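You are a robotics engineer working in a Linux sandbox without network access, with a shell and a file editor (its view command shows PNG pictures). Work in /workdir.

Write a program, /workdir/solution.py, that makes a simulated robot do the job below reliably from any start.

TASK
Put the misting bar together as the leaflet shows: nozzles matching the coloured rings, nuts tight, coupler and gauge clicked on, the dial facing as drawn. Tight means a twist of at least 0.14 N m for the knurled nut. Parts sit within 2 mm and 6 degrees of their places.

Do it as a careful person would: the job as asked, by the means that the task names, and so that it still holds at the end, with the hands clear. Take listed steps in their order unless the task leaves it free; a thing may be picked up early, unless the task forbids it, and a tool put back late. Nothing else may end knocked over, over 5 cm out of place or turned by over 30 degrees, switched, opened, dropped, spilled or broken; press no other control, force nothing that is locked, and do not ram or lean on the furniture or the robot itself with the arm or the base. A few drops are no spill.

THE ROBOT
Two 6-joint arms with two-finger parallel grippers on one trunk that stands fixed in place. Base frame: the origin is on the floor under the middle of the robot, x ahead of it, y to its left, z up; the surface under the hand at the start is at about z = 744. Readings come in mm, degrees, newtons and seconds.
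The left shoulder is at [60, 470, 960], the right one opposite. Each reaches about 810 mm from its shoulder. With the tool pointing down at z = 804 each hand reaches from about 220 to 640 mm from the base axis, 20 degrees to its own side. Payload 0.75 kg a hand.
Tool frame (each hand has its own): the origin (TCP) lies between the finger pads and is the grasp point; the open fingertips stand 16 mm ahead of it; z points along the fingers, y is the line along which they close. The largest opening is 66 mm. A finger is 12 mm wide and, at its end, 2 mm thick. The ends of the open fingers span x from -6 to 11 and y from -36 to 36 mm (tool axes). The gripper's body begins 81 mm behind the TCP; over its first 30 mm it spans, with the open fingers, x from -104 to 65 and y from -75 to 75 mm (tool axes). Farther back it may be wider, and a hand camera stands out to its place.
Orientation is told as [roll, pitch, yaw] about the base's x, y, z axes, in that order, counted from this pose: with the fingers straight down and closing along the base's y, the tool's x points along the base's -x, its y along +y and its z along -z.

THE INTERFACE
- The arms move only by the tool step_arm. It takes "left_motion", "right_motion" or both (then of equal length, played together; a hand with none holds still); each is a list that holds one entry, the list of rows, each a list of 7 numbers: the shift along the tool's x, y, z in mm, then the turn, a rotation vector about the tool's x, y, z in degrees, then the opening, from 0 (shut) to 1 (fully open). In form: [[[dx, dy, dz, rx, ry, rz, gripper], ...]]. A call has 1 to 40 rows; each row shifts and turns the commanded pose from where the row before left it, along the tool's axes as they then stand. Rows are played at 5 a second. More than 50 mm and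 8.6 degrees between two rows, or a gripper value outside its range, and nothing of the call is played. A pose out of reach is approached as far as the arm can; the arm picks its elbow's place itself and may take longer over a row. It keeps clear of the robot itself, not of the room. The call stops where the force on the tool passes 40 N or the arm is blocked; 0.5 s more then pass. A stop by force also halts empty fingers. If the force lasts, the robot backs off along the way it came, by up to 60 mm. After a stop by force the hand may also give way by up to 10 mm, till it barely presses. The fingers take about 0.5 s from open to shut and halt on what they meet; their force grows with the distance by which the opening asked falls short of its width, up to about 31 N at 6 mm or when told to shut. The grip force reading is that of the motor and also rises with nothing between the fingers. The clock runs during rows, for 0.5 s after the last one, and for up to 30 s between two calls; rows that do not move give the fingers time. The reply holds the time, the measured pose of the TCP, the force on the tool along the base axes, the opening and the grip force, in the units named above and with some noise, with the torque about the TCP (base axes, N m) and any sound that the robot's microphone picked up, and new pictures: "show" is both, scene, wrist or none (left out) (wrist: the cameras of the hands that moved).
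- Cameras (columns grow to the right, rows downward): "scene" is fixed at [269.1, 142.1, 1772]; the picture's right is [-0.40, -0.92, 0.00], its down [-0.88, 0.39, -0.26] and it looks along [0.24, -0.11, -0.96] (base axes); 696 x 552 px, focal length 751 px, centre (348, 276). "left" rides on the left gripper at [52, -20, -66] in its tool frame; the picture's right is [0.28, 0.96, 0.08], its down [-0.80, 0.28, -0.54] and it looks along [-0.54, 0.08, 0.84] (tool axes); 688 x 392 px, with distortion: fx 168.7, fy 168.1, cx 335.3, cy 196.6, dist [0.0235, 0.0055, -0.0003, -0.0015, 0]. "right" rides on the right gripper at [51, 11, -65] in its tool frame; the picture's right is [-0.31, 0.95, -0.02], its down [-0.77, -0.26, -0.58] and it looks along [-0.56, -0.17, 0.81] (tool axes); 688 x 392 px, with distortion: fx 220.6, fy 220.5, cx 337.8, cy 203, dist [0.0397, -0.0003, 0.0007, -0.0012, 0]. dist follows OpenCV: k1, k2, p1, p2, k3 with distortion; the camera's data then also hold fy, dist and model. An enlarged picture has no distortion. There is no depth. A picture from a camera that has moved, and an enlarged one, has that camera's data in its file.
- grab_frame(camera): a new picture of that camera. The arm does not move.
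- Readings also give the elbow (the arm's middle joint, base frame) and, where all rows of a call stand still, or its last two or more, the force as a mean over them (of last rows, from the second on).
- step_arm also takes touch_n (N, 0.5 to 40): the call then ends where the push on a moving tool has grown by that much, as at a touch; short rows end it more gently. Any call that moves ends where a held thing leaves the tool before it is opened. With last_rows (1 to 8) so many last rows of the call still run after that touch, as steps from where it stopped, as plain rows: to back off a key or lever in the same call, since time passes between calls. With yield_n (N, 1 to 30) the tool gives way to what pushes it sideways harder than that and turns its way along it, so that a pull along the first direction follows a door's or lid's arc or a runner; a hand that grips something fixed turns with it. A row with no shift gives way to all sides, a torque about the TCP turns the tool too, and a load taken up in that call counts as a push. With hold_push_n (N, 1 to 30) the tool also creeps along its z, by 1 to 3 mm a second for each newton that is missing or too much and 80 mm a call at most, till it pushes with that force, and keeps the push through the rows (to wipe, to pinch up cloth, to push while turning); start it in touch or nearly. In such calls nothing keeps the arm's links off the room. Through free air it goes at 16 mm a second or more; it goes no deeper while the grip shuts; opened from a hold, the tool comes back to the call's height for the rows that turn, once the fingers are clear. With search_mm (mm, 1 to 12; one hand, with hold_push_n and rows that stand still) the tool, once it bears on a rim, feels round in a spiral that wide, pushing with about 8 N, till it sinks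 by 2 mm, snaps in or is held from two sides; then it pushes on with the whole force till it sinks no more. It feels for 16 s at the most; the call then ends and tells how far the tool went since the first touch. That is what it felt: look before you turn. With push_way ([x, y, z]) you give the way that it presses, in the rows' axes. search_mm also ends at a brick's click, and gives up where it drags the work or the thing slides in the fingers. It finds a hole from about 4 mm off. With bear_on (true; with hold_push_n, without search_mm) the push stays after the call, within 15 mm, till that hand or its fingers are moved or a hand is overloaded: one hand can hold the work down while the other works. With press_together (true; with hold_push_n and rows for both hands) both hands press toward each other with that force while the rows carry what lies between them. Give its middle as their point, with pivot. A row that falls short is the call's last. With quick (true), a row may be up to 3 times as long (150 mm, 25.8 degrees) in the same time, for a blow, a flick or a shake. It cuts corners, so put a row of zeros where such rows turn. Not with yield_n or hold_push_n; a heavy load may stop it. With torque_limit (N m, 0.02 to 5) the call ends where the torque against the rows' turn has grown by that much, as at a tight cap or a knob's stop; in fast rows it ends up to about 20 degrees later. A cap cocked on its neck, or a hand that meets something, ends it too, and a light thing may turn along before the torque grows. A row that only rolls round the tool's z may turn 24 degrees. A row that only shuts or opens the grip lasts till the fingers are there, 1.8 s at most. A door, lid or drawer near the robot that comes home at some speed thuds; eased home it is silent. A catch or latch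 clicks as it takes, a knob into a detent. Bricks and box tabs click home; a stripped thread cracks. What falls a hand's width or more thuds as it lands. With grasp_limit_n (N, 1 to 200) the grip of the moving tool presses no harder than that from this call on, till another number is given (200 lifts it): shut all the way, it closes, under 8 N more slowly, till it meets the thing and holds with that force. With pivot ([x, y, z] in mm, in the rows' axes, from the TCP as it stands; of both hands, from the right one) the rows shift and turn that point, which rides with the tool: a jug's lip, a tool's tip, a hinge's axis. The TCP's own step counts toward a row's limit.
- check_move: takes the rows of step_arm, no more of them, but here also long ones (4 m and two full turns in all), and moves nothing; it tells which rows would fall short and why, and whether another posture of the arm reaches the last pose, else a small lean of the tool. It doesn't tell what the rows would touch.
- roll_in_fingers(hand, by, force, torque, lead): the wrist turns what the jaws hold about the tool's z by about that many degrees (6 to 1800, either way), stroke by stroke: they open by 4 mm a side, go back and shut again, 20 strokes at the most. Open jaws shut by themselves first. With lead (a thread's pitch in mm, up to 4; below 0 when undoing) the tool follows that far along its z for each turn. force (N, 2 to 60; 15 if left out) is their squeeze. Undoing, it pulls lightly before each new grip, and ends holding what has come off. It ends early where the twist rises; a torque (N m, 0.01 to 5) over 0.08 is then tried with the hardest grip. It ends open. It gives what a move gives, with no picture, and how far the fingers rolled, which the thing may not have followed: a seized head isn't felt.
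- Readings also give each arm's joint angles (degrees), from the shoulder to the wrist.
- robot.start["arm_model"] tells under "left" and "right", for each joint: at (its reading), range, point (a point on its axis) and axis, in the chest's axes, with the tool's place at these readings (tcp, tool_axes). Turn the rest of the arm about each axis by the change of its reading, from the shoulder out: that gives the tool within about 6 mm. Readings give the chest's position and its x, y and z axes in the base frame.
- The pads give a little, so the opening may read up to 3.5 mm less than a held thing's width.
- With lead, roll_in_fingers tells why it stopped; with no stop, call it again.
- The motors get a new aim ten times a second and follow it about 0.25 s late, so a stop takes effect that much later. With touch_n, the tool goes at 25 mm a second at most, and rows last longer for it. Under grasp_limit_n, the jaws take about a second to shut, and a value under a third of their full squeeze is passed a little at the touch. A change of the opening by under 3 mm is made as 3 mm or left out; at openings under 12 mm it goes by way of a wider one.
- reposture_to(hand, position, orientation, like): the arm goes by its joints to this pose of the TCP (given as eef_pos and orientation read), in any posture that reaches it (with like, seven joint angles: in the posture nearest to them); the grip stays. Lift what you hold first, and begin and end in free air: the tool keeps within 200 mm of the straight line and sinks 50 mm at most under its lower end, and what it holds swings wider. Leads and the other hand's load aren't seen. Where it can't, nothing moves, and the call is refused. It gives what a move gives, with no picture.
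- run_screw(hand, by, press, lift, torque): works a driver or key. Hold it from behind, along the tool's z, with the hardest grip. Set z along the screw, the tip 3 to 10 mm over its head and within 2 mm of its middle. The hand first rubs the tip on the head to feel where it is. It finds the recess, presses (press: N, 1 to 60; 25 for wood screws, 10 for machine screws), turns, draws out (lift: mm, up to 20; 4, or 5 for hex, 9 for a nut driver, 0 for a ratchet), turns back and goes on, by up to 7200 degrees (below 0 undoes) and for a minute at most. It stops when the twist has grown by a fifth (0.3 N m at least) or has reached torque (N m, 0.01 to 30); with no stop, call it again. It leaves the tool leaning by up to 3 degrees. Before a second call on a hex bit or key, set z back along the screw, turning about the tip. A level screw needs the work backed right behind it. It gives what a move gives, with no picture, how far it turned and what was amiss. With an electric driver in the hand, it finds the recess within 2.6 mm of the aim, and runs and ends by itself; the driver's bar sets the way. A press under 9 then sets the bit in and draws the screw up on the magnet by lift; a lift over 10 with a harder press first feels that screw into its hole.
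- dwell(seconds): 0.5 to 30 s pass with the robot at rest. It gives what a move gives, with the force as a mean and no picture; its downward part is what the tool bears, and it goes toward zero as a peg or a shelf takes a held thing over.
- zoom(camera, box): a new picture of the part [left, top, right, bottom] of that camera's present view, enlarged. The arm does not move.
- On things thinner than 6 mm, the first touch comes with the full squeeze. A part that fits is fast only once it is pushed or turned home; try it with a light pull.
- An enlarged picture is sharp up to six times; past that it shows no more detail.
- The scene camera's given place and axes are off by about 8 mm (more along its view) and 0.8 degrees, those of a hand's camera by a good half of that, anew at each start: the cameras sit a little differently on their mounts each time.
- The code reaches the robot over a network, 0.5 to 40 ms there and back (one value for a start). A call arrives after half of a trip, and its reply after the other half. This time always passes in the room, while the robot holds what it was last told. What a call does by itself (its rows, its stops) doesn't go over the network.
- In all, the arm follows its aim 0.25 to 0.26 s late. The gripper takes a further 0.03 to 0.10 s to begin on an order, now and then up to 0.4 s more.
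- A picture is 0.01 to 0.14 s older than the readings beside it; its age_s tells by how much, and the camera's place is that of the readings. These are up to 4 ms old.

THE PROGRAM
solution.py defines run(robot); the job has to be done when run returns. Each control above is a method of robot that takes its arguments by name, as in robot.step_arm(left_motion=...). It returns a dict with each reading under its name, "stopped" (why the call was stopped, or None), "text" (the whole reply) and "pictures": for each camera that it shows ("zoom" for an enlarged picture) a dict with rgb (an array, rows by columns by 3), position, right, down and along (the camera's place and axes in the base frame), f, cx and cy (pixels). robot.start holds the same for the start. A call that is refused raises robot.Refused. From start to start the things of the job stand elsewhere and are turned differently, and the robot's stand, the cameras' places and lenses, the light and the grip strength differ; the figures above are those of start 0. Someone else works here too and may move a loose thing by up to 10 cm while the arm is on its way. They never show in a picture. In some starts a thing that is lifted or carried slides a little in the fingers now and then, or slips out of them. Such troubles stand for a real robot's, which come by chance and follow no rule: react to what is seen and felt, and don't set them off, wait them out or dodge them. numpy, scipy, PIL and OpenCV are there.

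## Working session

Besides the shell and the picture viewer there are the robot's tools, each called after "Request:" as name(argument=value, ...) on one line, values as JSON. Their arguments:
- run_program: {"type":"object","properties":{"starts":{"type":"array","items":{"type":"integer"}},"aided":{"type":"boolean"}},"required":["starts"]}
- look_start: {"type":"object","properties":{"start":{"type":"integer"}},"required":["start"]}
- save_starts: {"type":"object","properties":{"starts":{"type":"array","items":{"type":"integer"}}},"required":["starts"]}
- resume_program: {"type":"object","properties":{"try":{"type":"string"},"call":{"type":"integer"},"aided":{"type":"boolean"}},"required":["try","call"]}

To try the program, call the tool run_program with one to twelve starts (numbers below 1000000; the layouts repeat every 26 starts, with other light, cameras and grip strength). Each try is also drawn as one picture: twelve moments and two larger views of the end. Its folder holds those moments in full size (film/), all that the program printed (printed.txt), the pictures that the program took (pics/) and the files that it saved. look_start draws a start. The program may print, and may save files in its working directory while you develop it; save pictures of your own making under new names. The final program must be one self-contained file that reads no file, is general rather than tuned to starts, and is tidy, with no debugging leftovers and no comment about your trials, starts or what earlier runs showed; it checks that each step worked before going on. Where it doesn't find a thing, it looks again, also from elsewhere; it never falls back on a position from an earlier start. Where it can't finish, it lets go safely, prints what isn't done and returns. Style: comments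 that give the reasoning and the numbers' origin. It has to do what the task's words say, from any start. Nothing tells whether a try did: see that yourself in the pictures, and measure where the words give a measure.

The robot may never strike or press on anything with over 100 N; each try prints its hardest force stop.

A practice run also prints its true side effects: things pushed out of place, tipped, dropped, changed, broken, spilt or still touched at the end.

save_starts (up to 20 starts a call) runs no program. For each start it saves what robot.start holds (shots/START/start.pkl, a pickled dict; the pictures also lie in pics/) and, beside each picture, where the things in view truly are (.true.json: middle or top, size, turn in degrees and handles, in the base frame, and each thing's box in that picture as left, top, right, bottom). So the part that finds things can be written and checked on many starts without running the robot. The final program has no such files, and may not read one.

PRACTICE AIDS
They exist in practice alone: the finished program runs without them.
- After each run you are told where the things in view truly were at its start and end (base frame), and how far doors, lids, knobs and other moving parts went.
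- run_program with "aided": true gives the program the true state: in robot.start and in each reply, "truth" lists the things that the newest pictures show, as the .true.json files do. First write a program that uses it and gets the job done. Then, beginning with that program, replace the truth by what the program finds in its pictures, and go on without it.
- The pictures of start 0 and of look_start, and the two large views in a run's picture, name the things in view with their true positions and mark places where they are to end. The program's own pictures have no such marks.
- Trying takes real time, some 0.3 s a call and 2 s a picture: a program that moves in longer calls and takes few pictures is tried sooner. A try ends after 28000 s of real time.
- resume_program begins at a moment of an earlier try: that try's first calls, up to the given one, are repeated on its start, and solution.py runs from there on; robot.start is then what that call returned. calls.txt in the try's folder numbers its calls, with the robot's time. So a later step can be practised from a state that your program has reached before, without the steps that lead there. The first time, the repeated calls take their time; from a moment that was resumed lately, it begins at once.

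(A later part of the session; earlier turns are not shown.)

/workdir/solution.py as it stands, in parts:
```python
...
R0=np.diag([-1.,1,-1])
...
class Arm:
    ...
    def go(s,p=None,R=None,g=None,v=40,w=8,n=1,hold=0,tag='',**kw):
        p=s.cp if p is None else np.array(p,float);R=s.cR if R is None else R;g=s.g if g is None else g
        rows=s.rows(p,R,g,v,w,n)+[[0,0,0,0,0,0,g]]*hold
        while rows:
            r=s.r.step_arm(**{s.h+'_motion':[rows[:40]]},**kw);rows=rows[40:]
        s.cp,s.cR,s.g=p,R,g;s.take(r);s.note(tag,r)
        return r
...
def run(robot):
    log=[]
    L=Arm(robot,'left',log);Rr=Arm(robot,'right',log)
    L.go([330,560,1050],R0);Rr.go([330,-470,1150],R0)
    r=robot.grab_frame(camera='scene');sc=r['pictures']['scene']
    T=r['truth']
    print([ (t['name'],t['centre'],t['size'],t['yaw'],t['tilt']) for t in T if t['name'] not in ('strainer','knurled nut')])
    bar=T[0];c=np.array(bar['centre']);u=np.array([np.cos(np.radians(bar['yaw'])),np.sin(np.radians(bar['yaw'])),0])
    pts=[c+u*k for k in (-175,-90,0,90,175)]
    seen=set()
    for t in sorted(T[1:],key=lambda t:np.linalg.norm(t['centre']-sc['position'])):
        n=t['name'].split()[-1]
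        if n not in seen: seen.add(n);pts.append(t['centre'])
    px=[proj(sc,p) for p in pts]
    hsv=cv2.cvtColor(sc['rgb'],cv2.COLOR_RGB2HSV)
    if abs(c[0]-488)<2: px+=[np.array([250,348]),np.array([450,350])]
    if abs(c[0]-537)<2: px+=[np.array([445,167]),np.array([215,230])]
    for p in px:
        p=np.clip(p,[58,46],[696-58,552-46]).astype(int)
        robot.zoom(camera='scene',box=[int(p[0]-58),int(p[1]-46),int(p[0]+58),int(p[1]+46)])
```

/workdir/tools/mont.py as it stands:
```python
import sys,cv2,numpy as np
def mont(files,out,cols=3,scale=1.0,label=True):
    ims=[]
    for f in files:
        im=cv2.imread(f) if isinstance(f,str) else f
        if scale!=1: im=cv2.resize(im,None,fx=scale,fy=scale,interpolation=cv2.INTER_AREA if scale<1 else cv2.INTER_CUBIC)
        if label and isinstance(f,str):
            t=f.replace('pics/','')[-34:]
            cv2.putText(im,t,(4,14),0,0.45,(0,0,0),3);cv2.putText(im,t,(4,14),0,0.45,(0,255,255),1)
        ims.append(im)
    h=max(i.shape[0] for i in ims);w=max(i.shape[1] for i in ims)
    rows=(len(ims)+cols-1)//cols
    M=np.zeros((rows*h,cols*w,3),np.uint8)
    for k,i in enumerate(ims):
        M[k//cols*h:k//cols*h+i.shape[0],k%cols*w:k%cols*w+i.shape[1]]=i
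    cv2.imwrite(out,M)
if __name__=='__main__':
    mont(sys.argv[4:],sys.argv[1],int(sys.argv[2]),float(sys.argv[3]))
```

View /workdir/v/a.png

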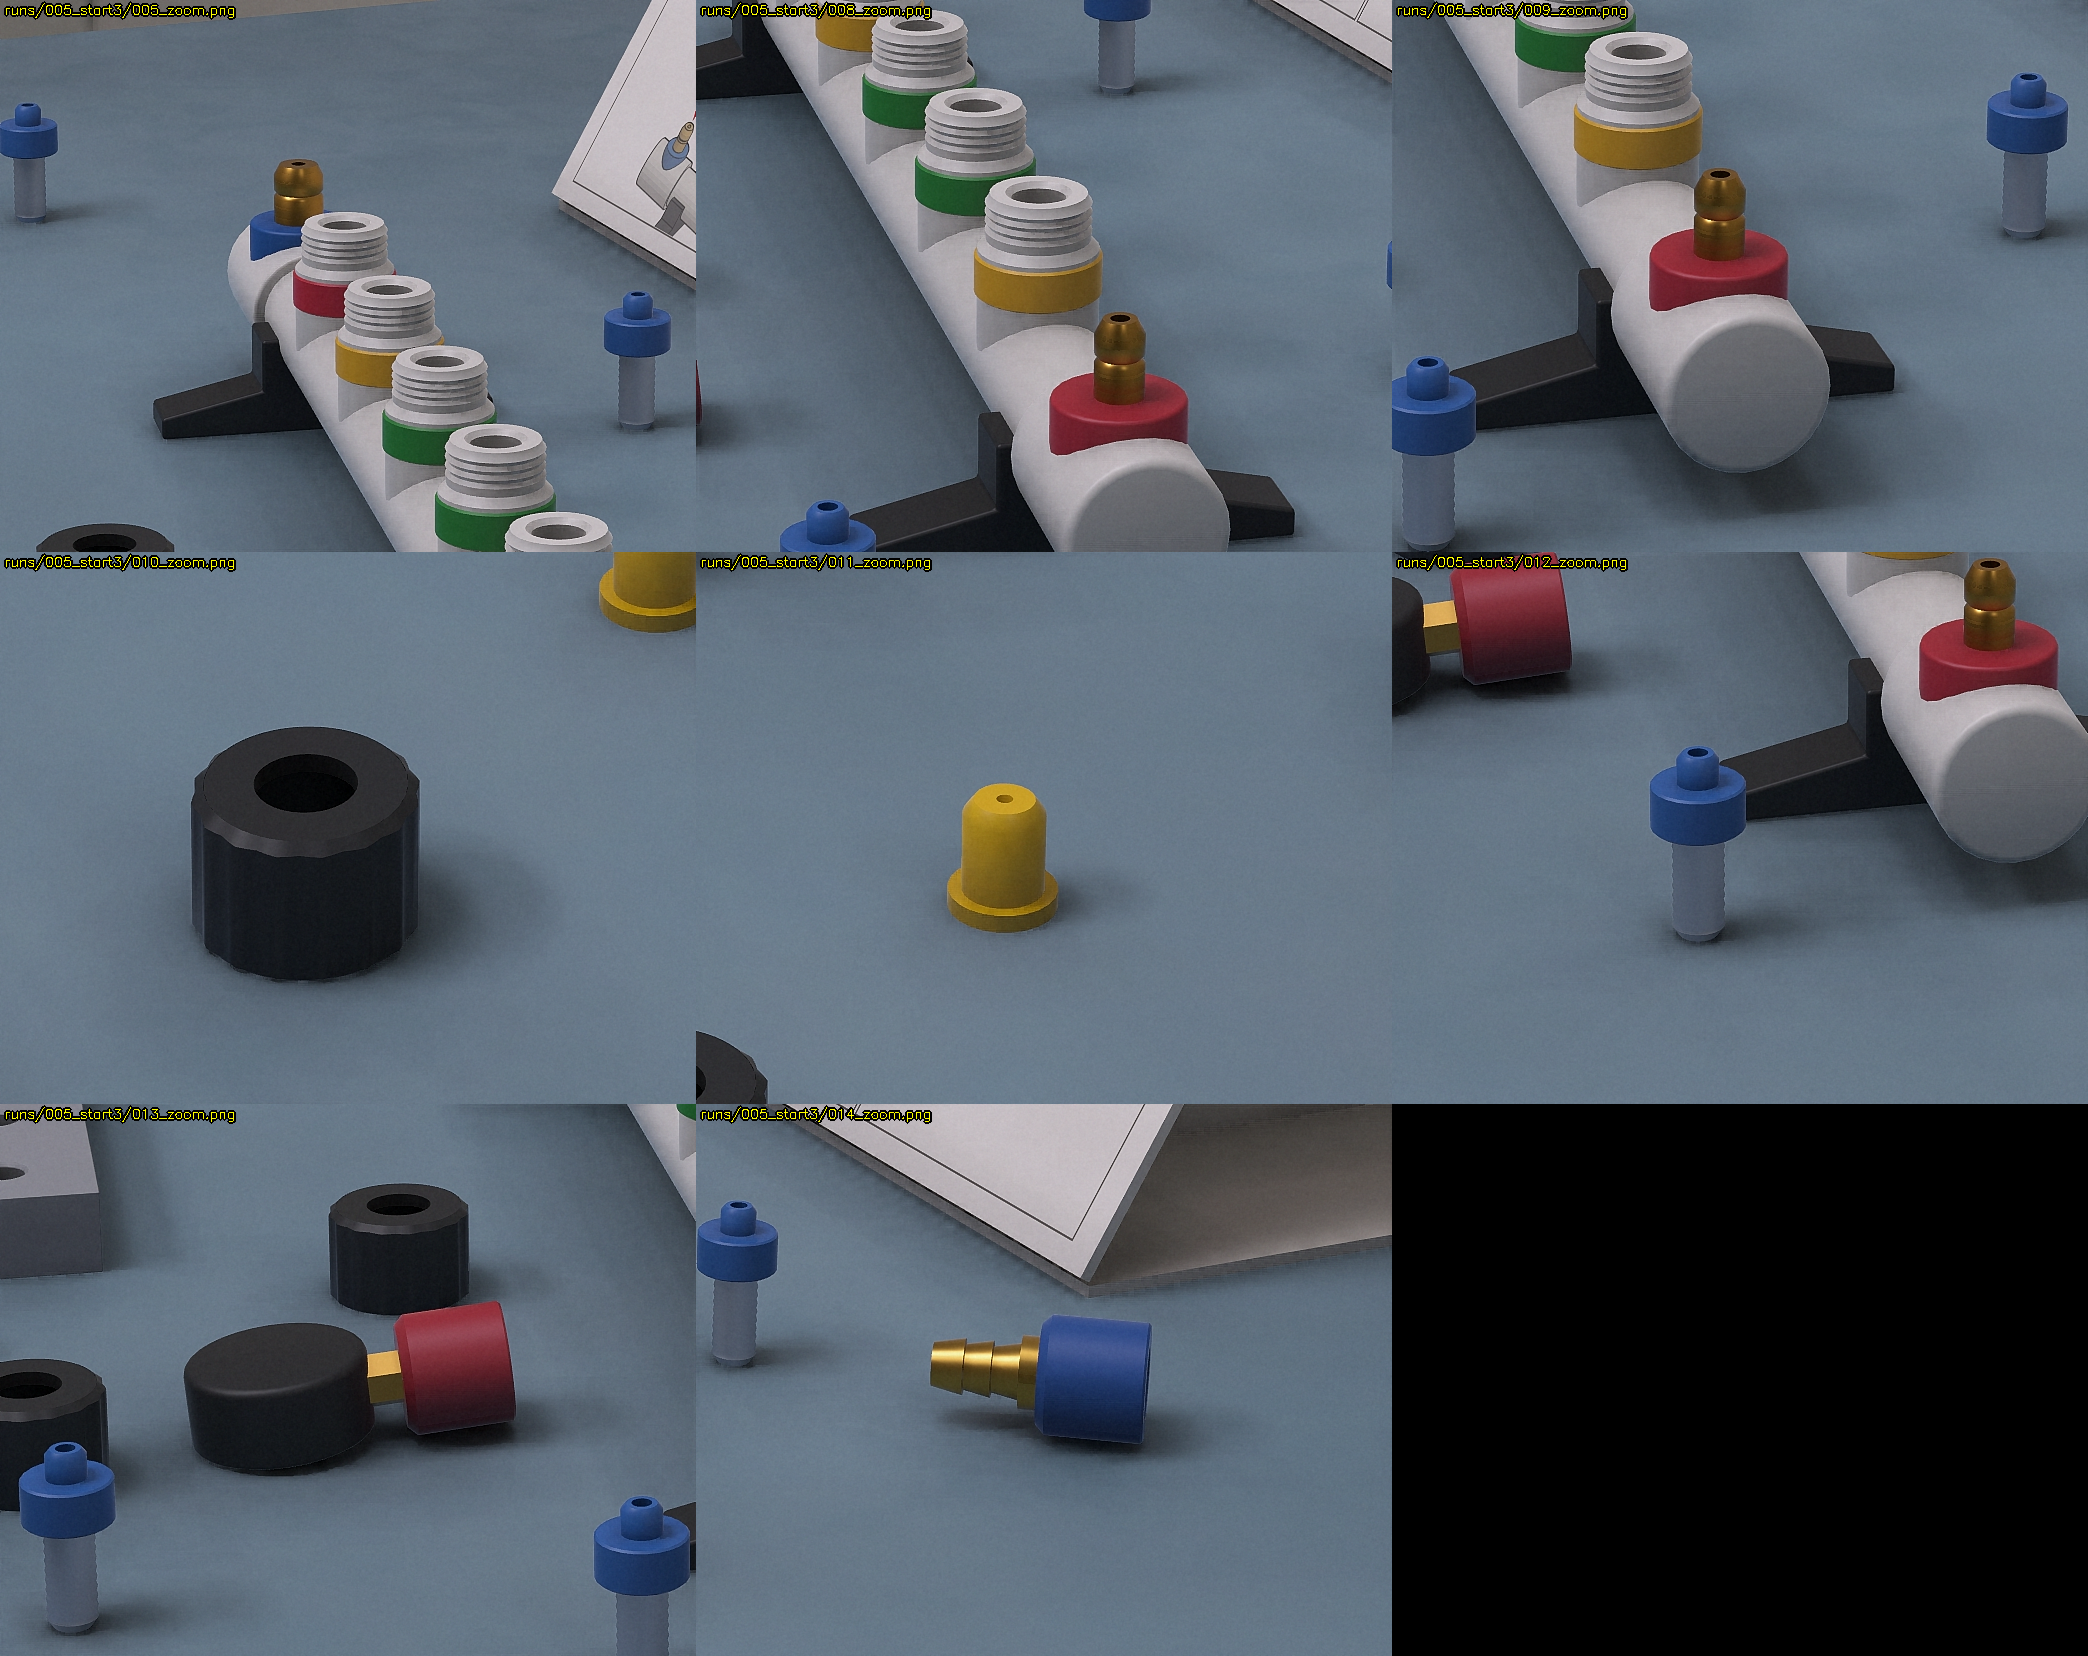

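View /workdir/v/b.png

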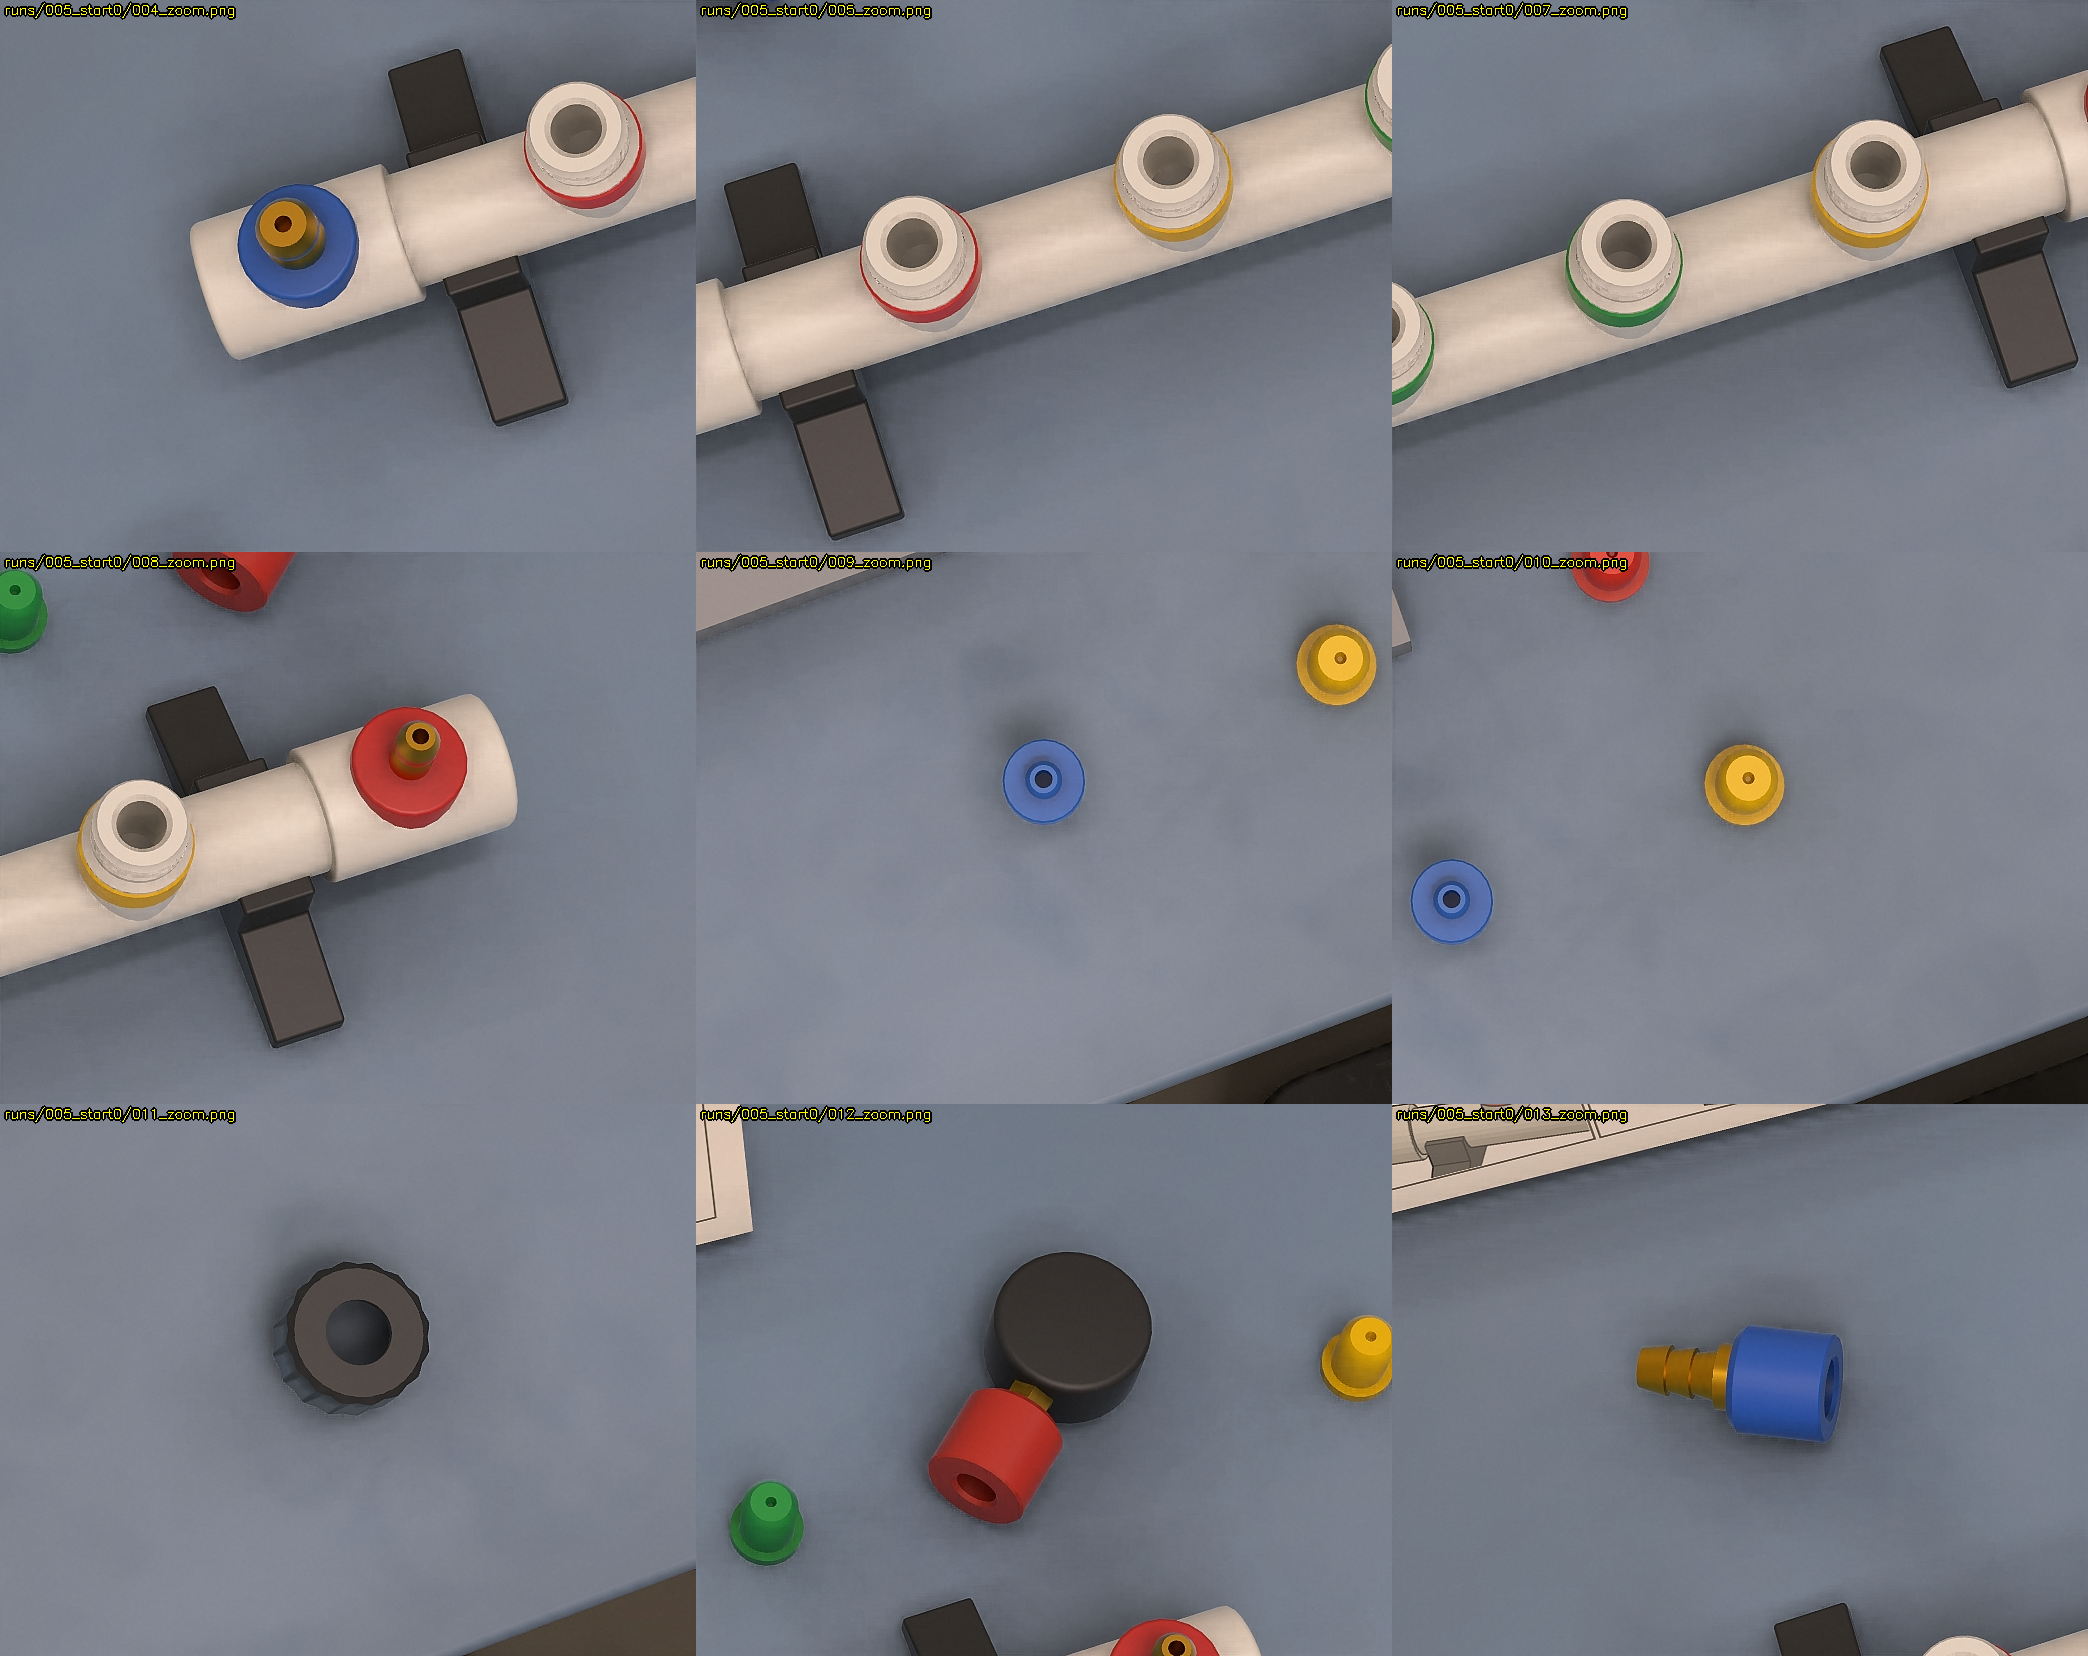

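```bash
cd /workdir
cat > exp/eng.py <<'E'
import numpy as np, cv2, json
from scipy.spatial import ConvexHull
from scipy.spatial.transform import Rotation as Ro
def rv(R): return Ro.from_matrix(R).as_rotvec(degrees=True)
def Rv(v): return cv2.Rodrigues(np.radians(np.asarray(v,float)))[0]
def frame(R=np.eye(3),p=(0,0,0)):
    T=np.eye(4);T[:3,:3]=R;T[:3,3]=p;return T
def inv(T): return frame(T[:3,:3].T,-T[:3,:3].T@T[:3,3])
def app(T,X): return np.asarray(X,float)@T[:3,:3].T+T[:3,3]
class Pic:
    def __init__(s,d):
        R=Ro.from_matrix(np.array([d['right'],d['down'],d['along']]).T).as_matrix()
        s.T=frame(R,d['position']);s.f=np.array([d['f'],d.get('fy',d['f'])]);s.c=np.array([d['cx'],d['cy']])-.5
        rgb=np.asarray(d['rgb'])
        if 'dist' in d:
            K=np.array([[s.f[0],0,s.c[0]],[0,s.f[1],s.c[1]],[0,0,1]])
            m1,m2=cv2.initUndistortRectifyMap(K,np.array(d['dist'],float),None,K,rgb.shape[1::-1],cv2.CV_32FC1)
            rgb=cv2.remap(rgb,m1,m2,cv2.INTER_CUBIC)
        s.rgb=rgb;s.im=rgb.astype(np.float32);s.size=np.array(rgb.shape[1::-1])
    def px(s,X): return X[...,:2]/X[...,2:]*s.f+s.c
    def ray(s,u):
        u=(np.asarray(u,float)-s.c)/s.f
        return np.concatenate([u,np.ones(u.shape[:-1]+(1,))],-1)
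    def at(s,u):
        u=u.astype(np.float32);return cv2.remap(s.im,u[...,0],u[...,1],cv2.INTER_LINEAR,borderMode=cv2.BORDER_REPLICATE)
def load(f):
    d=json.load(open(f[:-4]+'.json'));d['rgb']=cv2.imread(f)[...,::-1].copy();return Pic(d)
class Piece:
    def __init__(s,col,V):
        s.col=col;s.V=np.asarray(V,float);s._pl=None
    @property
    def planes(s):
        if s._pl is None: s._pl=np.unique(ConvexHull(s.V).equations.round(5),axis=0)
        return s._pl
def lathe(col,prof,T=np.eye(4),n=48):
    a=np.arange(n)*2*np.pi/n;k=2/(1+np.cos(np.pi/n))
    return Piece(col,app(T,np.concatenate([np.c_[k*r*np.cos(a),k*r*np.sin(a),np.full(n,z)] for r,z in prof])))
def outline(pic,items,step=3.,off=1.5):
    """items: (piece, T piece->camera). returns samples (k, i, j, t), pixel, normal, colour outside"""
    K=[];I=[];J=[];W=[];U=[];N=[];Z=[];boxes={}
    for k,(pc,T) in enumerate(items):
        X=app(T,pc.V)
        if X[:,2].min()<5:
            if X[:,2].max()>5: boxes[k]=(np.array([-1e9,-1e9]),np.array([1e9,1e9]))
            continue
        u=pic.px(X);lo,hi=u.min(0),u.max(0)
        if (hi<0).any() or (lo>pic.size).any(): continue
        boxes[k]=(lo,hi)
        h=cv2.convexHull(u.astype(np.float32),returnPoints=False)[:,0];g=np.roll(h,-1)
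        e=u[g]-u[h];L=np.linalg.norm(e,axis=1)+1e-9;c=np.r_[0,np.cumsum(L)]
        sd=np.arange(step/2,c[-1],max(step,c[-1]/400));m=np.searchsorted(c,sd)-1;t=(sd-c[m])/L[m]
        za,zb=X[h[m],2],X[g[m],2];w=t*za/(t*za+(1-t)*zb)
        K.append(np.full(len(m),k));I.append(h[m]);J.append(g[m]);W.append(w);U.append(u[h[m]]+t[:,None]*e[m]);Z.append(za+w*(zb-za))
        N.append(np.c_[e[m,1],-e[m,0]]/L[m,None])
    if not K: return None
    K,I,J,W,U,N,Z=map(np.concatenate,(K,I,J,W,U,N,Z))
    ok=((U>4)&(U<pic.size-5)).all(1);K,I,J,W,U,N,Z=[a[ok] for a in (K,I,J,W,U,N,Z)]
    n=len(K);P=np.r_[U-.3*N,U-off*N,U+.3*N,U+off*N];D=pic.ray(P);best=np.full(4*n,np.inf);who=np.full(4*n,-1)
    for k,(lo,hi) in boxes.items():
        sel=np.flatnonzero(((P>=lo)&(P<=hi)).all(1))
        if not len(sel): continue
        pc,T=items[k];A=pc.planes[:,:3]@T[:3,:3].T;b=pc.planes[:,3]-A@T[:3,3]
        den=D[sel]@A.T;den[np.abs(den)<1e-12]=1e-12;t=-b/den
        t0=np.where(den<0,t,0).max(1);t1=np.where(den>0,t,np.inf).min(1)
        hit=(t0<t1)&(t0<best[sel]);best[sel[hit]]=t0[hit];who[sel[hit]]=k
    cols=np.array([pc.col for pc,_ in items]+['table'])[who].reshape(4,n);who=who.reshape(4,n)
    ok=(who[0]==K)&(cols[0]==cols[1])&(cols[2]==cols[3])&(cols[0]!=cols[2])
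    return dict(k=K[ok],i=I[ok],j=J[ok],w=W[ok],u=U[ok],n=N[ok],cin=cols[0][ok],cout=cols[3][ok])
def points(o,items):
    X=np.zeros((len(o['k']),3))
    for k in np.unique(o['k']):
        m=o['k']==k;pc,T=items[k];w=o['w'][m,None]
        X[m]=app(T,pc.V[o['i'][m]]*(1-w)+pc.V[o['j'][m]]*w)
    return X
REF=dict(red=(170,40,45),yellow=(190,140,30),green=(35,115,55),blue=(50,85,165),white=(195,190,190),black=(40,40,42),brass=(140,95,25),table=(100,120,140),hole=(110,105,105),mesh=(115,120,140),dark=(12,12,14),finger=(35,35,35))
def search(pic,o,reach):
    s=np.arange(-reach-1,reach+1.01,.5)
    c=pic.at(o['u'][:,None]+s[None,:,None]*o['n'][:,None])
    g=c[:,:-2]-c[:,2:];s=s[1:-1]
    a=np.array([REF[x] for x in o['cin']],float);b=np.array([REF[x] for x in o['cout']],float)
    d=a-b
    chroma=np.isin(o['cin'],['red','yellow','green','blue','brass'])|np.isin(o['cout'],['red','yellow','green','blue','brass'])
    dc=a/np.linalg.norm(a,axis=1)[:,None]-b/np.linalg.norm(b,axis=1)[:,None]
    d=np.where(chroma[:,None],dc,d);d/=np.linalg.norm(d,axis=1)[:,None]+1e-9
    sc=np.einsum('nsc,nc->ns',g,d)
    i=(sc*np.exp(-.5*(s/reach)**2))[:,1:-1].argmax(1)+1;r=np.arange(len(i))
    y0,y1,y2=sc[r,i-1],sc[r,i],sc[r,i+1]
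    ok=(y1>=y0)&(y1>=y2)&(y1>3)
    return s[i]+.25*np.clip((y0-y2)/np.minimum(y0-2*y1+y2,-1e-6),-1,1),ok,y1
def draw(pic,o,sc=2,d=None):
    im=cv2.resize(pic.rgb[...,::-1],None,fx=sc,fy=sc,interpolation=cv2.INTER_CUBIC)
    if o is not None:
      for u in o['u']: cv2.circle(im,tuple(np.round(((u+.5)*sc-.5)*16).astype(int)),8,(255,0,255),-1,cv2.LINE_AA,4)
    return im
E
cat > exp/dims.py <<'E'
from eng import *
D=dict(pitch=60,sx=188,sxr=188,zt=26,rt=13.5,rc=16,c0=167,c1=212,rr=13,zr0=44,zr1=51,rb=12.5,zb=52,zb2=54,rp=10.6,rp2=9.5,zp=64,rh=5.7,zh=62.5,
       rcol=13,zcol=46,rsb=7,rsb2=5,zsb=64,zsb2=60,rsr=4.7,rsr2=3,zsr=63,zsr2=60,fx=150,fw=9,fl=45,fh=5,fh2=11,fy=20,fz=26,
       s_r=9,s_z0=22,s_z1=31,s_rp=4,s_rp2=2.8,s_zp=35.5,s_z2=37,s_rm=5,
       n_rf=9,n_zf=3,n_r=6.7,n_z1=16.5,n_r2=5,n_z2=19,
       k_r=15.7,k_z1=20,k_r2=14.3,k_z2=21.5,k_rh=7.2,k_r0=15,
       c_r=13,c_z1=24,c_r2=11,c_z2=26,c_rb=7.5,c_zb=30,c_rs=5.6,c_rt=4.8,c_z3=50,
       g_r=12.5,g_z1=22,g_r2=10.5,g_z2=24,g_zc=50,g_R=20,g_b=11,g_f=11)
def at(x,y=0,z=0,R=np.eye(3)): return frame(R,(x,y,z))
def bar(D):
    d=type('d',(),D);P=[]
    A=at(0,0,d.zt,Rv([0,90,0]))
    xs=np.linspace(-170,170,7)
    for a,b in zip(xs,xs[1:]): P.append(lathe('white',[(d.rt,a),(d.rt,b)],A))
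    for sg in (-1,1):
        P.append(lathe('white',[(d.rc-1,sg*d.c0),(d.rc,sg*(d.c0+1)),(d.rc,sg*(d.c1-1.5)),(d.rc-1.5,sg*d.c1)],A))
        P.append(Piece('black',[(sg*d.fx+a*d.fw,b*y,z) for a in(-1,1) for b in(-1,1) for y,z in((d.fl,0),(d.fl,d.fh),(d.fy,d.fh2))]))
        P.append(Piece('black',[(sg*d.fx+a*d.fw,b*d.fy,z) for a in(-1,1) for b in(-1,1) for z in(0.1,d.fz)]))
    for i,c in enumerate(['red','yellow','green','green','yellow']):
        T=at((i-2)*d.pitch)
        P+=[lathe('white',[(d.rb,d.zt),(d.rb,d.zb),(d.rp,d.zb2)],T),lathe(c,[(d.rr,d.zr0),(d.rr,d.zr1)],T),
            lathe('white',[(d.rp,d.zb2),(d.rp,d.zp-1),(d.rp2,d.zp)],T),lathe('hole',[(d.rh,d.zp),(d.rh,d.zp+.02)],T)][:3]
    P+=[lathe('blue',[(d.rcol,d.zt),(d.rcol,d.zcol-.7),(d.rcol-.7,d.zcol)],at(-d.sx)),lathe('red',[(d.rcol,d.zt),(d.rcol,d.zcol-.7),(d.rcol-.7,d.zcol)],at(d.sxr)),
        lathe('brass',[(d.rsb,d.zcol),(d.rsb,d.zsb2),(d.rsb2,d.zsb)],at(-d.sx)),lathe('brass',[(d.rsr,d.zcol),(d.rsr,d.zsr2),(d.rsr2,d.zsr)],at(d.sxr))]
    return P
def part(n,D):
    d=type('d',(),D)
    if n=='misting bar': return bar(D)
    if n=='strainer': return [lathe('blue',[(d.s_r,d.s_z0),(d.s_r,d.s_z1-.5),(d.s_r-.5,d.s_z1)]),lathe('blue',[(d.s_rp,d.s_z1),(d.s_rp,d.s_zp),(d.s_rp2,d.s_z2)]),lathe('mesh',[(d.s_rm-1,0),(d.s_rm,1.5),(d.s_rm,d.s_z0)])]
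    if 'nozzle' in n:
        c=n.split()[0];return [lathe(c,[(d.n_rf,0),(d.n_rf,d.n_zf)]),lathe(c,[(d.n_r,d.n_zf),(d.n_r,d.n_z1),(d.n_r2,d.n_z2)])]
    if 'nut' in n: return [lathe('black',[(d.k_r0,0),(d.k_r,1),(d.k_r,d.k_z1),(d.k_r2,d.k_z2)]),lathe('dark',[(d.k_rh,d.k_z2),(d.k_rh,d.k_z2+.02)])]
    if 'coupler' in n: return [lathe('blue',[(d.c_r-.7,0),(d.c_r,.7),(d.c_r,d.c_z1),(d.c_r2,d.c_z2)]),lathe('brass',[(d.c_rb,d.c_z2),(d.c_rb,d.c_zb)]),lathe('brass',[(d.c_rs,d.c_zb),(d.c_rs,d.c_z3-5),(d.c_rt,d.c_z3)])]
    if 'gauge' in n: return [lathe('red',[(d.g_r-.7,0),(d.g_r,.7),(d.g_r,d.g_z1),(d.g_r2,d.g_z2)]),lathe('brass',[(5.3,d.g_z2),(5.3,d.g_zc-15)]),
        lathe('black',[(d.g_R-1,-d.g_f),(d.g_R,1-d.g_f),(d.g_R,d.g_b-1.5),(d.g_R-1.5,d.g_b)],at(0,0,d.g_zc,Rv([-90,0,0])))]
E
cat > exp/fitdims.py <<'E'
import sys,glob,re;sys.path.insert(0,'exp');sys.path.insert(0,'tools')
from dims import *
from mont import mont
np.set_printoptions(precision=2,suppress=True,linewidth=200)
def truth(s):
    T={}
    for c in ('scene','left','right'):
        for t in json.load(open(f'shots/{s}/pics/000_{c}.true.json'))['things']: T[(t['name'],tuple(t['centre']))]=t
    return list(T.values())
if __name__=='__main__':
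  for s in (0,3):
    pics=[load(f) for f in sorted(glob.glob(f'runs/005_start{s}/pics/*zoom.png'))]
    T=truth(s);ims=[]
    for p in pics:
        items=[(pc,inv(p.T)@frame(Rv([0,0,t['yaw']]),t['centre'][:2]+[t['foot_top_z'][0]])) for t in T for pc in part(t['name'],D)]
        ims.append(draw(p,outline(p,items),1))
    mont(ims,f'v/{s}.png',4,.6)
E
python3 exp/fitdims.py; python3 tools/mont.py v/a.png 1 0.8 v/0.png v/3.png
```

```text
(no output)
```

View /workdir/v/a.png

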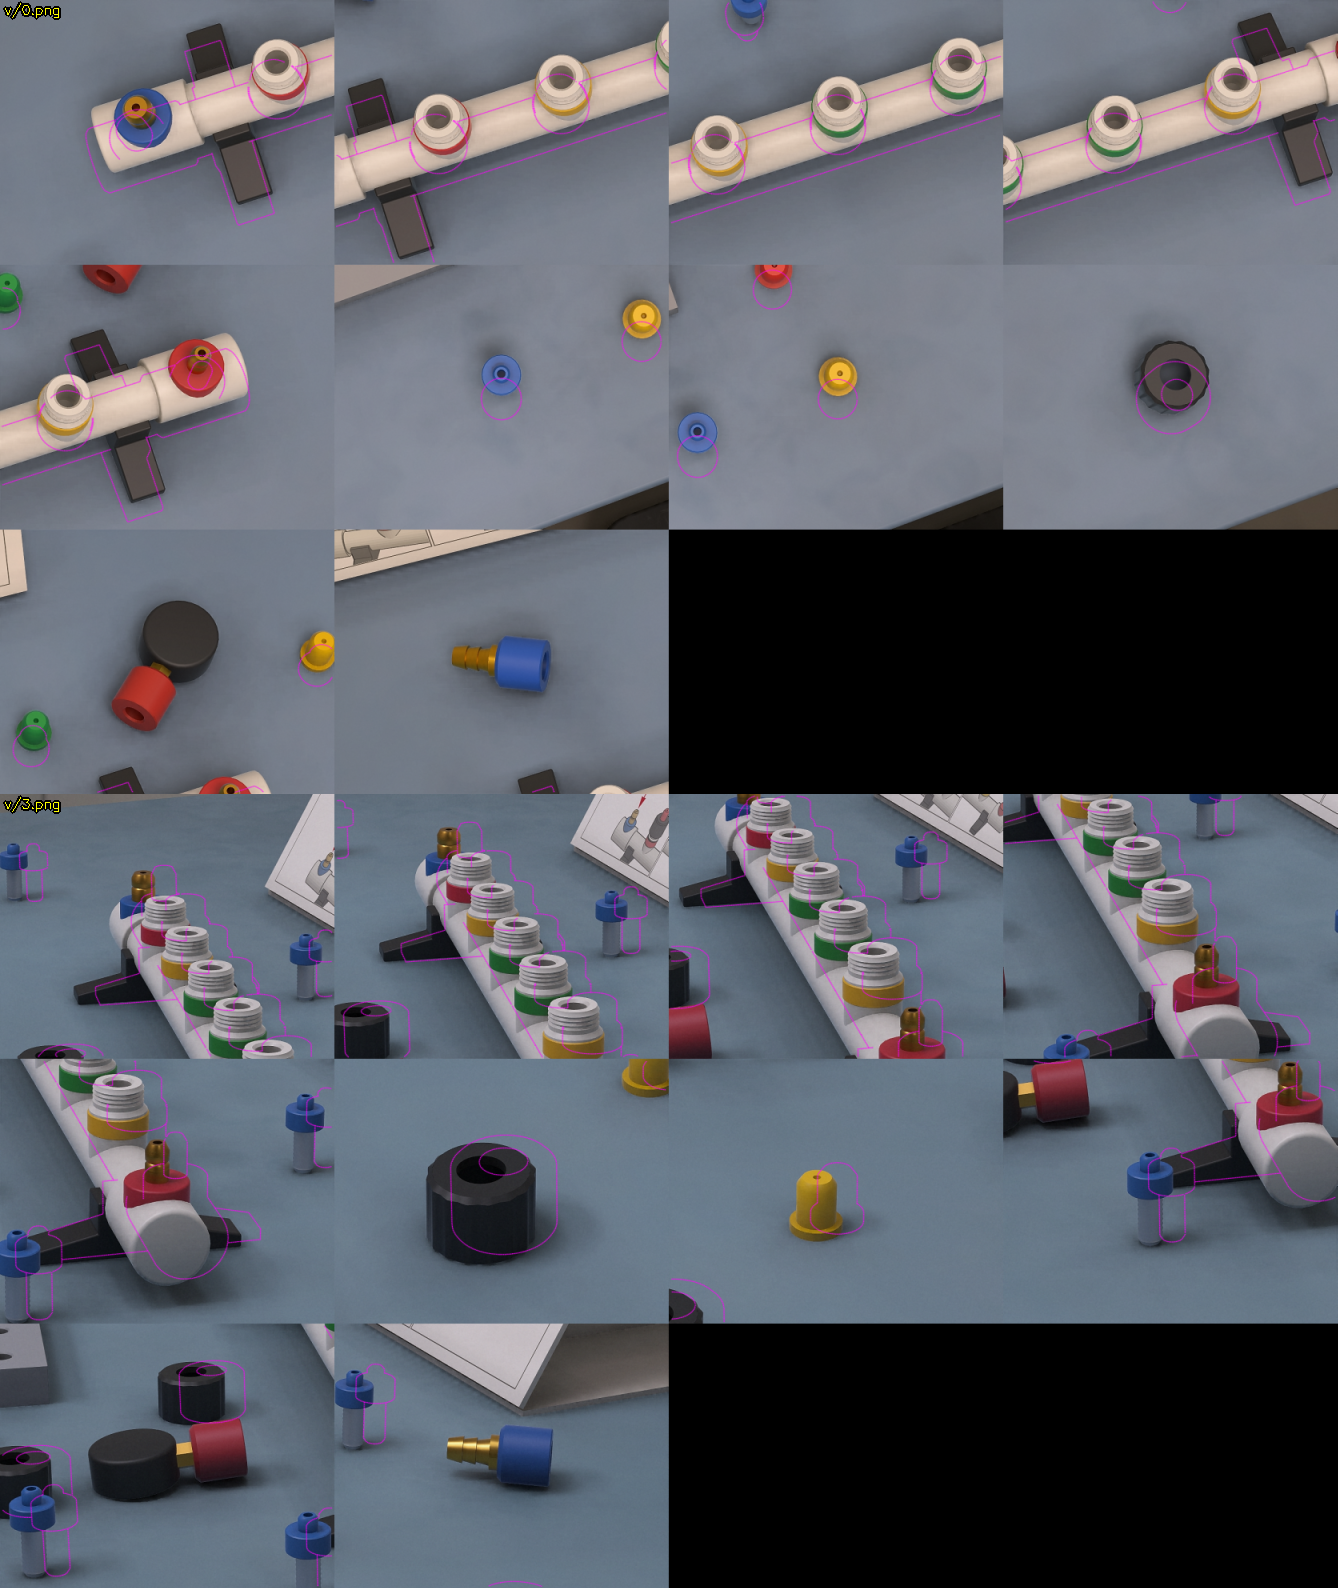

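```bash
cd /workdir; python3 - <<'E'
s=open('solution.py').read()
s=s.replace("    for p in px:\n","    if abs(c[0]-557)<2: px+=[np.array([280,240]),np.array([588,347])]\n    if abs(c[0]-530)<2: px+=[np.array([318,219]),np.array([232,331])]\n    for p in px:\n")
s=s.replace("L.go([330,560,1050],R0);Rr.go([330,-470,1150],R0)","L.go([200,300,1050],R0);Rr.go([200,-300,1050],R0)")
open('solution.py','w').write(s)
E
```

```text
(no output)
```

Request:
run_program(starts=[2,4], aided=true)

```text
start 2: the program ran to its end; ended at 4 s after 13 calls; force stops 0; side effects: none; picture: runs/006_start2/film.png
truly, at the start (base frame, mm): misting bar middle [557.0, -164.0, 779.0], turned -86.0 degrees; strainer middle [625.0, 21.0, 765.0], turned 61.0 degrees; red nozzle middle [470.0, -532.0, 756.0], turned -116.0 degrees; strainer middle [462.0, -129.0, 765.0], turned -94.0 degrees; yellow nozzle middle [321.0, -60.0, 756.0], turned -106.0 degrees; strainer middle [462.0, -216.0, 765.0], turned -177.0 degrees; green nozzle middle [722.0, -348.0, 756.0], turned -23.0 degrees; strainer middle [341.0, -157.0, 765.0], turned 35.0 degrees; green nozzle middle [477.0, -171.0, 756.0], turned -157.0 degrees; strainer middle [349.0, -106.0, 765.0], turned 9.0 degrees; yellow nozzle middle [488.0, -460.0, 756.0], turned -37.0 degrees; knurled nut middle [398.0, -402.0, 758.0], turned 143.0 degrees; knurled nut middle [388.0, -217.0, 758.0], turned 21.0 degrees; knurled nut middle [651.0, -206.0, 758.0], turned -122.0 degrees; knurled nut middle [485.0, -348.0, 758.0], turned 11.0 degrees; knurled nut middle [322.0, -349.0, 758.0], turned 38.0 degrees
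truly, at the end (base frame, mm): misting bar middle [557.0, -164.0, 779.0], turned -86.0 degrees; strainer middle [625.0, 21.0, 765.0], turned 61.0 degrees; red nozzle middle [470.0, -532.0, 756.0], turned -116.0 degrees; strainer middle [462.0, -129.0, 765.0], turned -94.0 degrees; yellow nozzle middle [321.0, -60.0, 756.0], turned -106.0 degrees; strainer middle [462.0, -216.0, 765.0], turned -177.0 degrees; green nozzle middle [722.0, -348.0, 756.0], turned -23.0 degrees; strainer middle [341.0, -157.0, 765.0], turned 35.0 degrees; green nozzle middle [477.0, -171.0, 756.0], turned -157.0 degrees; strainer middle [349.0, -106.0, 765.0], turned 9.0 degrees; yellow nozzle middle [488.0, -460.0, 756.0], turned -37.0 degrees; knurled nut middle [398.0, -402.0, 758.0], turned 143.0 degrees; knurled nut middle [388.0, -217.0, 758.0], turned 21.0 degrees; knurled nut middle [651.0, -206.0, 758.0], turned -122.0 degrees; knurled nut middle [485.0, -348.0, 758.0], turned 11.0 degrees; knurled nut middle [322.0, -349.0, 758.0], turned 38.0 degrees
 left t 2.0 cmd [ 200.  300. 1050.] err [-0.1 -3.2 -0.5] [-0.1 -0.1  0.1] dq [ 0.56  0.38 -0.18 -0.01 -0.34  0.66] F [ 3.4 -4.8  2.5] T [-0.09 -0.17  0.02] w 65.9 
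 right t 3.3 cmd [ 200. -300. 1050.] err [ 3.6  2.1 -1.8] [-0.1  0.   0. ] dq [-0.31  0.82 -0.27 -0.06 -0.48 -0.31] F [3.6 3.4 1.2] T [ 0.11 -0.12  0.04] w 65.9 
[('misting bar', [557.0, -164.0, 779.0], [424.0, 90.0, 64.0], -86.0, 0), ('red nozzle', [470.0, -532.0, 756.0], [18.0, 18.0, 19.0], -116.0, 0), ('yellow nozzle', [321.0, -60.0, 756.0], [18.0, 18.0, 19.0], -106.0, 0), ('green nozzle', [722.0, -348.0, 756.0], [18.0, 18.0, 19.0], -23.0, 0), ('green nozzle', [477.0, -171.0, 756.0], [18.0, 18.0, 19.0], -157.0, 0), ('yellow nozzle', [488.0, -460.0, 756.0], [18.0, 18.0, 19.0], -37.0, 0)]

start 4: the program ran to its end; ended at 4 s after 13 calls; force stops 0; side effects: none; picture: runs/006_start4/film.png
truly, at the start (base frame, mm): misting bar middle [530.0, -32.0, 767.0], turned -91.0 degrees; strainer middle [444.0, -81.0, 753.0], turned 97.0 degrees; red nozzle middle [503.0, -343.0, 744.0], turned 63.0 degrees; strainer middle [437.0, 241.0, 753.0], turned -63.0 degrees; yellow nozzle middle [376.0, -95.0, 744.0], turned 174.0 degrees; strainer middle [586.0, 197.0, 753.0], turned 161.0 degrees; green nozzle middle [418.0, -196.0, 744.0], turned 143.0 degrees; strainer middle [360.0, 221.0, 753.0], turned 90.0 degrees; green nozzle middle [460.0, 160.0, 744.0], turned 24.0 degrees; strainer middle [289.0, -100.0, 753.0], turned 35.0 degrees; yellow nozzle middle [352.0, 60.0, 744.0], turned -117.0 degrees; knurled nut middle [621.0, -125.0, 745.0], turned -129.0 degrees; knurled nut middle [377.0, -142.0, 745.0], turned 35.0 degrees; knurled nut middle [387.0, -375.0, 745.0], turned -139.0 degrees; knurled nut middle [325.0, -440.0, 745.0], turned 94.0 degrees; knurled nut middle [403.0, -287.0, 745.0], turned 166.0 degrees
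truly, at the end (base frame, mm): misting bar middle [530.0, -32.0, 767.0], turned -91.0 degrees; strainer middle [444.0, -81.0, 753.0], turned 97.0 degrees; red nozzle middle [503.0, -343.0, 744.0], turned 63.0 degrees; strainer middle [437.0, 241.0, 753.0], turned -63.0 degrees; yellow nozzle middle [376.0, -95.0, 744.0], turned 174.0 degrees; strainer middle [586.0, 197.0, 753.0], turned 161.0 degrees; green nozzle middle [418.0, -196.0, 744.0], turned 143.0 degrees; strainer middle [360.0, 221.0, 753.0], turned 90.0 degrees; green nozzle middle [460.0, 160.0, 744.0], turned 24.0 degrees; strainer middle [289.0, -100.0, 753.0], turned 35.0 degrees; yellow nozzle middle [352.0, 60.0, 744.0], turned -117.0 degrees; knurled nut middle [621.0, -125.0, 745.0], turned -129.0 degrees; knurled nut middle [377.0, -142.0, 745.0], turned 35.0 degrees; knurled nut middle [387.0, -375.0, 745.0], turned -139.0 degrees; knurled nut middle [325.0, -440.0, 745.0], turned 94.0 degrees; knurled nut middle [403.0, -287.0, 745.0], turned 166.0 degrees
 left t 2.0 cmd [ 200.  300. 1050.] err [-0.3 -3.5  0. ] [-0.4 -0.3 -0. ] dq [ 0.62  0.15 -0.11  0.02 -0.54  0.61] F [ 2.8 -3.1  1.8] T [-0.13 -0.16  0.02] w 66.0 
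 right t 3.3 cmd [ 200. -300. 1050.] err [0.2 1.6 0.4] [-0.4  0.2  0.1] dq [ 0.31  0.56 -0.49 -0.1   0.37  0.21] F [3.  3.8 2.9] T [-0.1   0.09 -0.02] w 66.0 
[('misting bar', [530.0, -32.0, 767.0], [424.0, 90.0, 64.0], -91.0, 0), ('red nozzle', [503.0, -343.0, 744.0], [18.0, 18.0, 19.0], 63.0, 0), ('yellow nozzle', [376.0, -95.0, 744.0], [18.0, 18.0, 19.0], 174.0, 0), ('green nozzle', [418.0, -196.0, 744.0], [18.0, 18.0, 19.0], 143.0, 0), ('green nozzle', [460.0, 160.0, 744.0], [18.0, 18.0, 19.0], 24.0, 0), ('yellow nozzle', [352.0, 60.0, 744.0], [18.0, 18.0, 19.0], -117.0, 0)]
```

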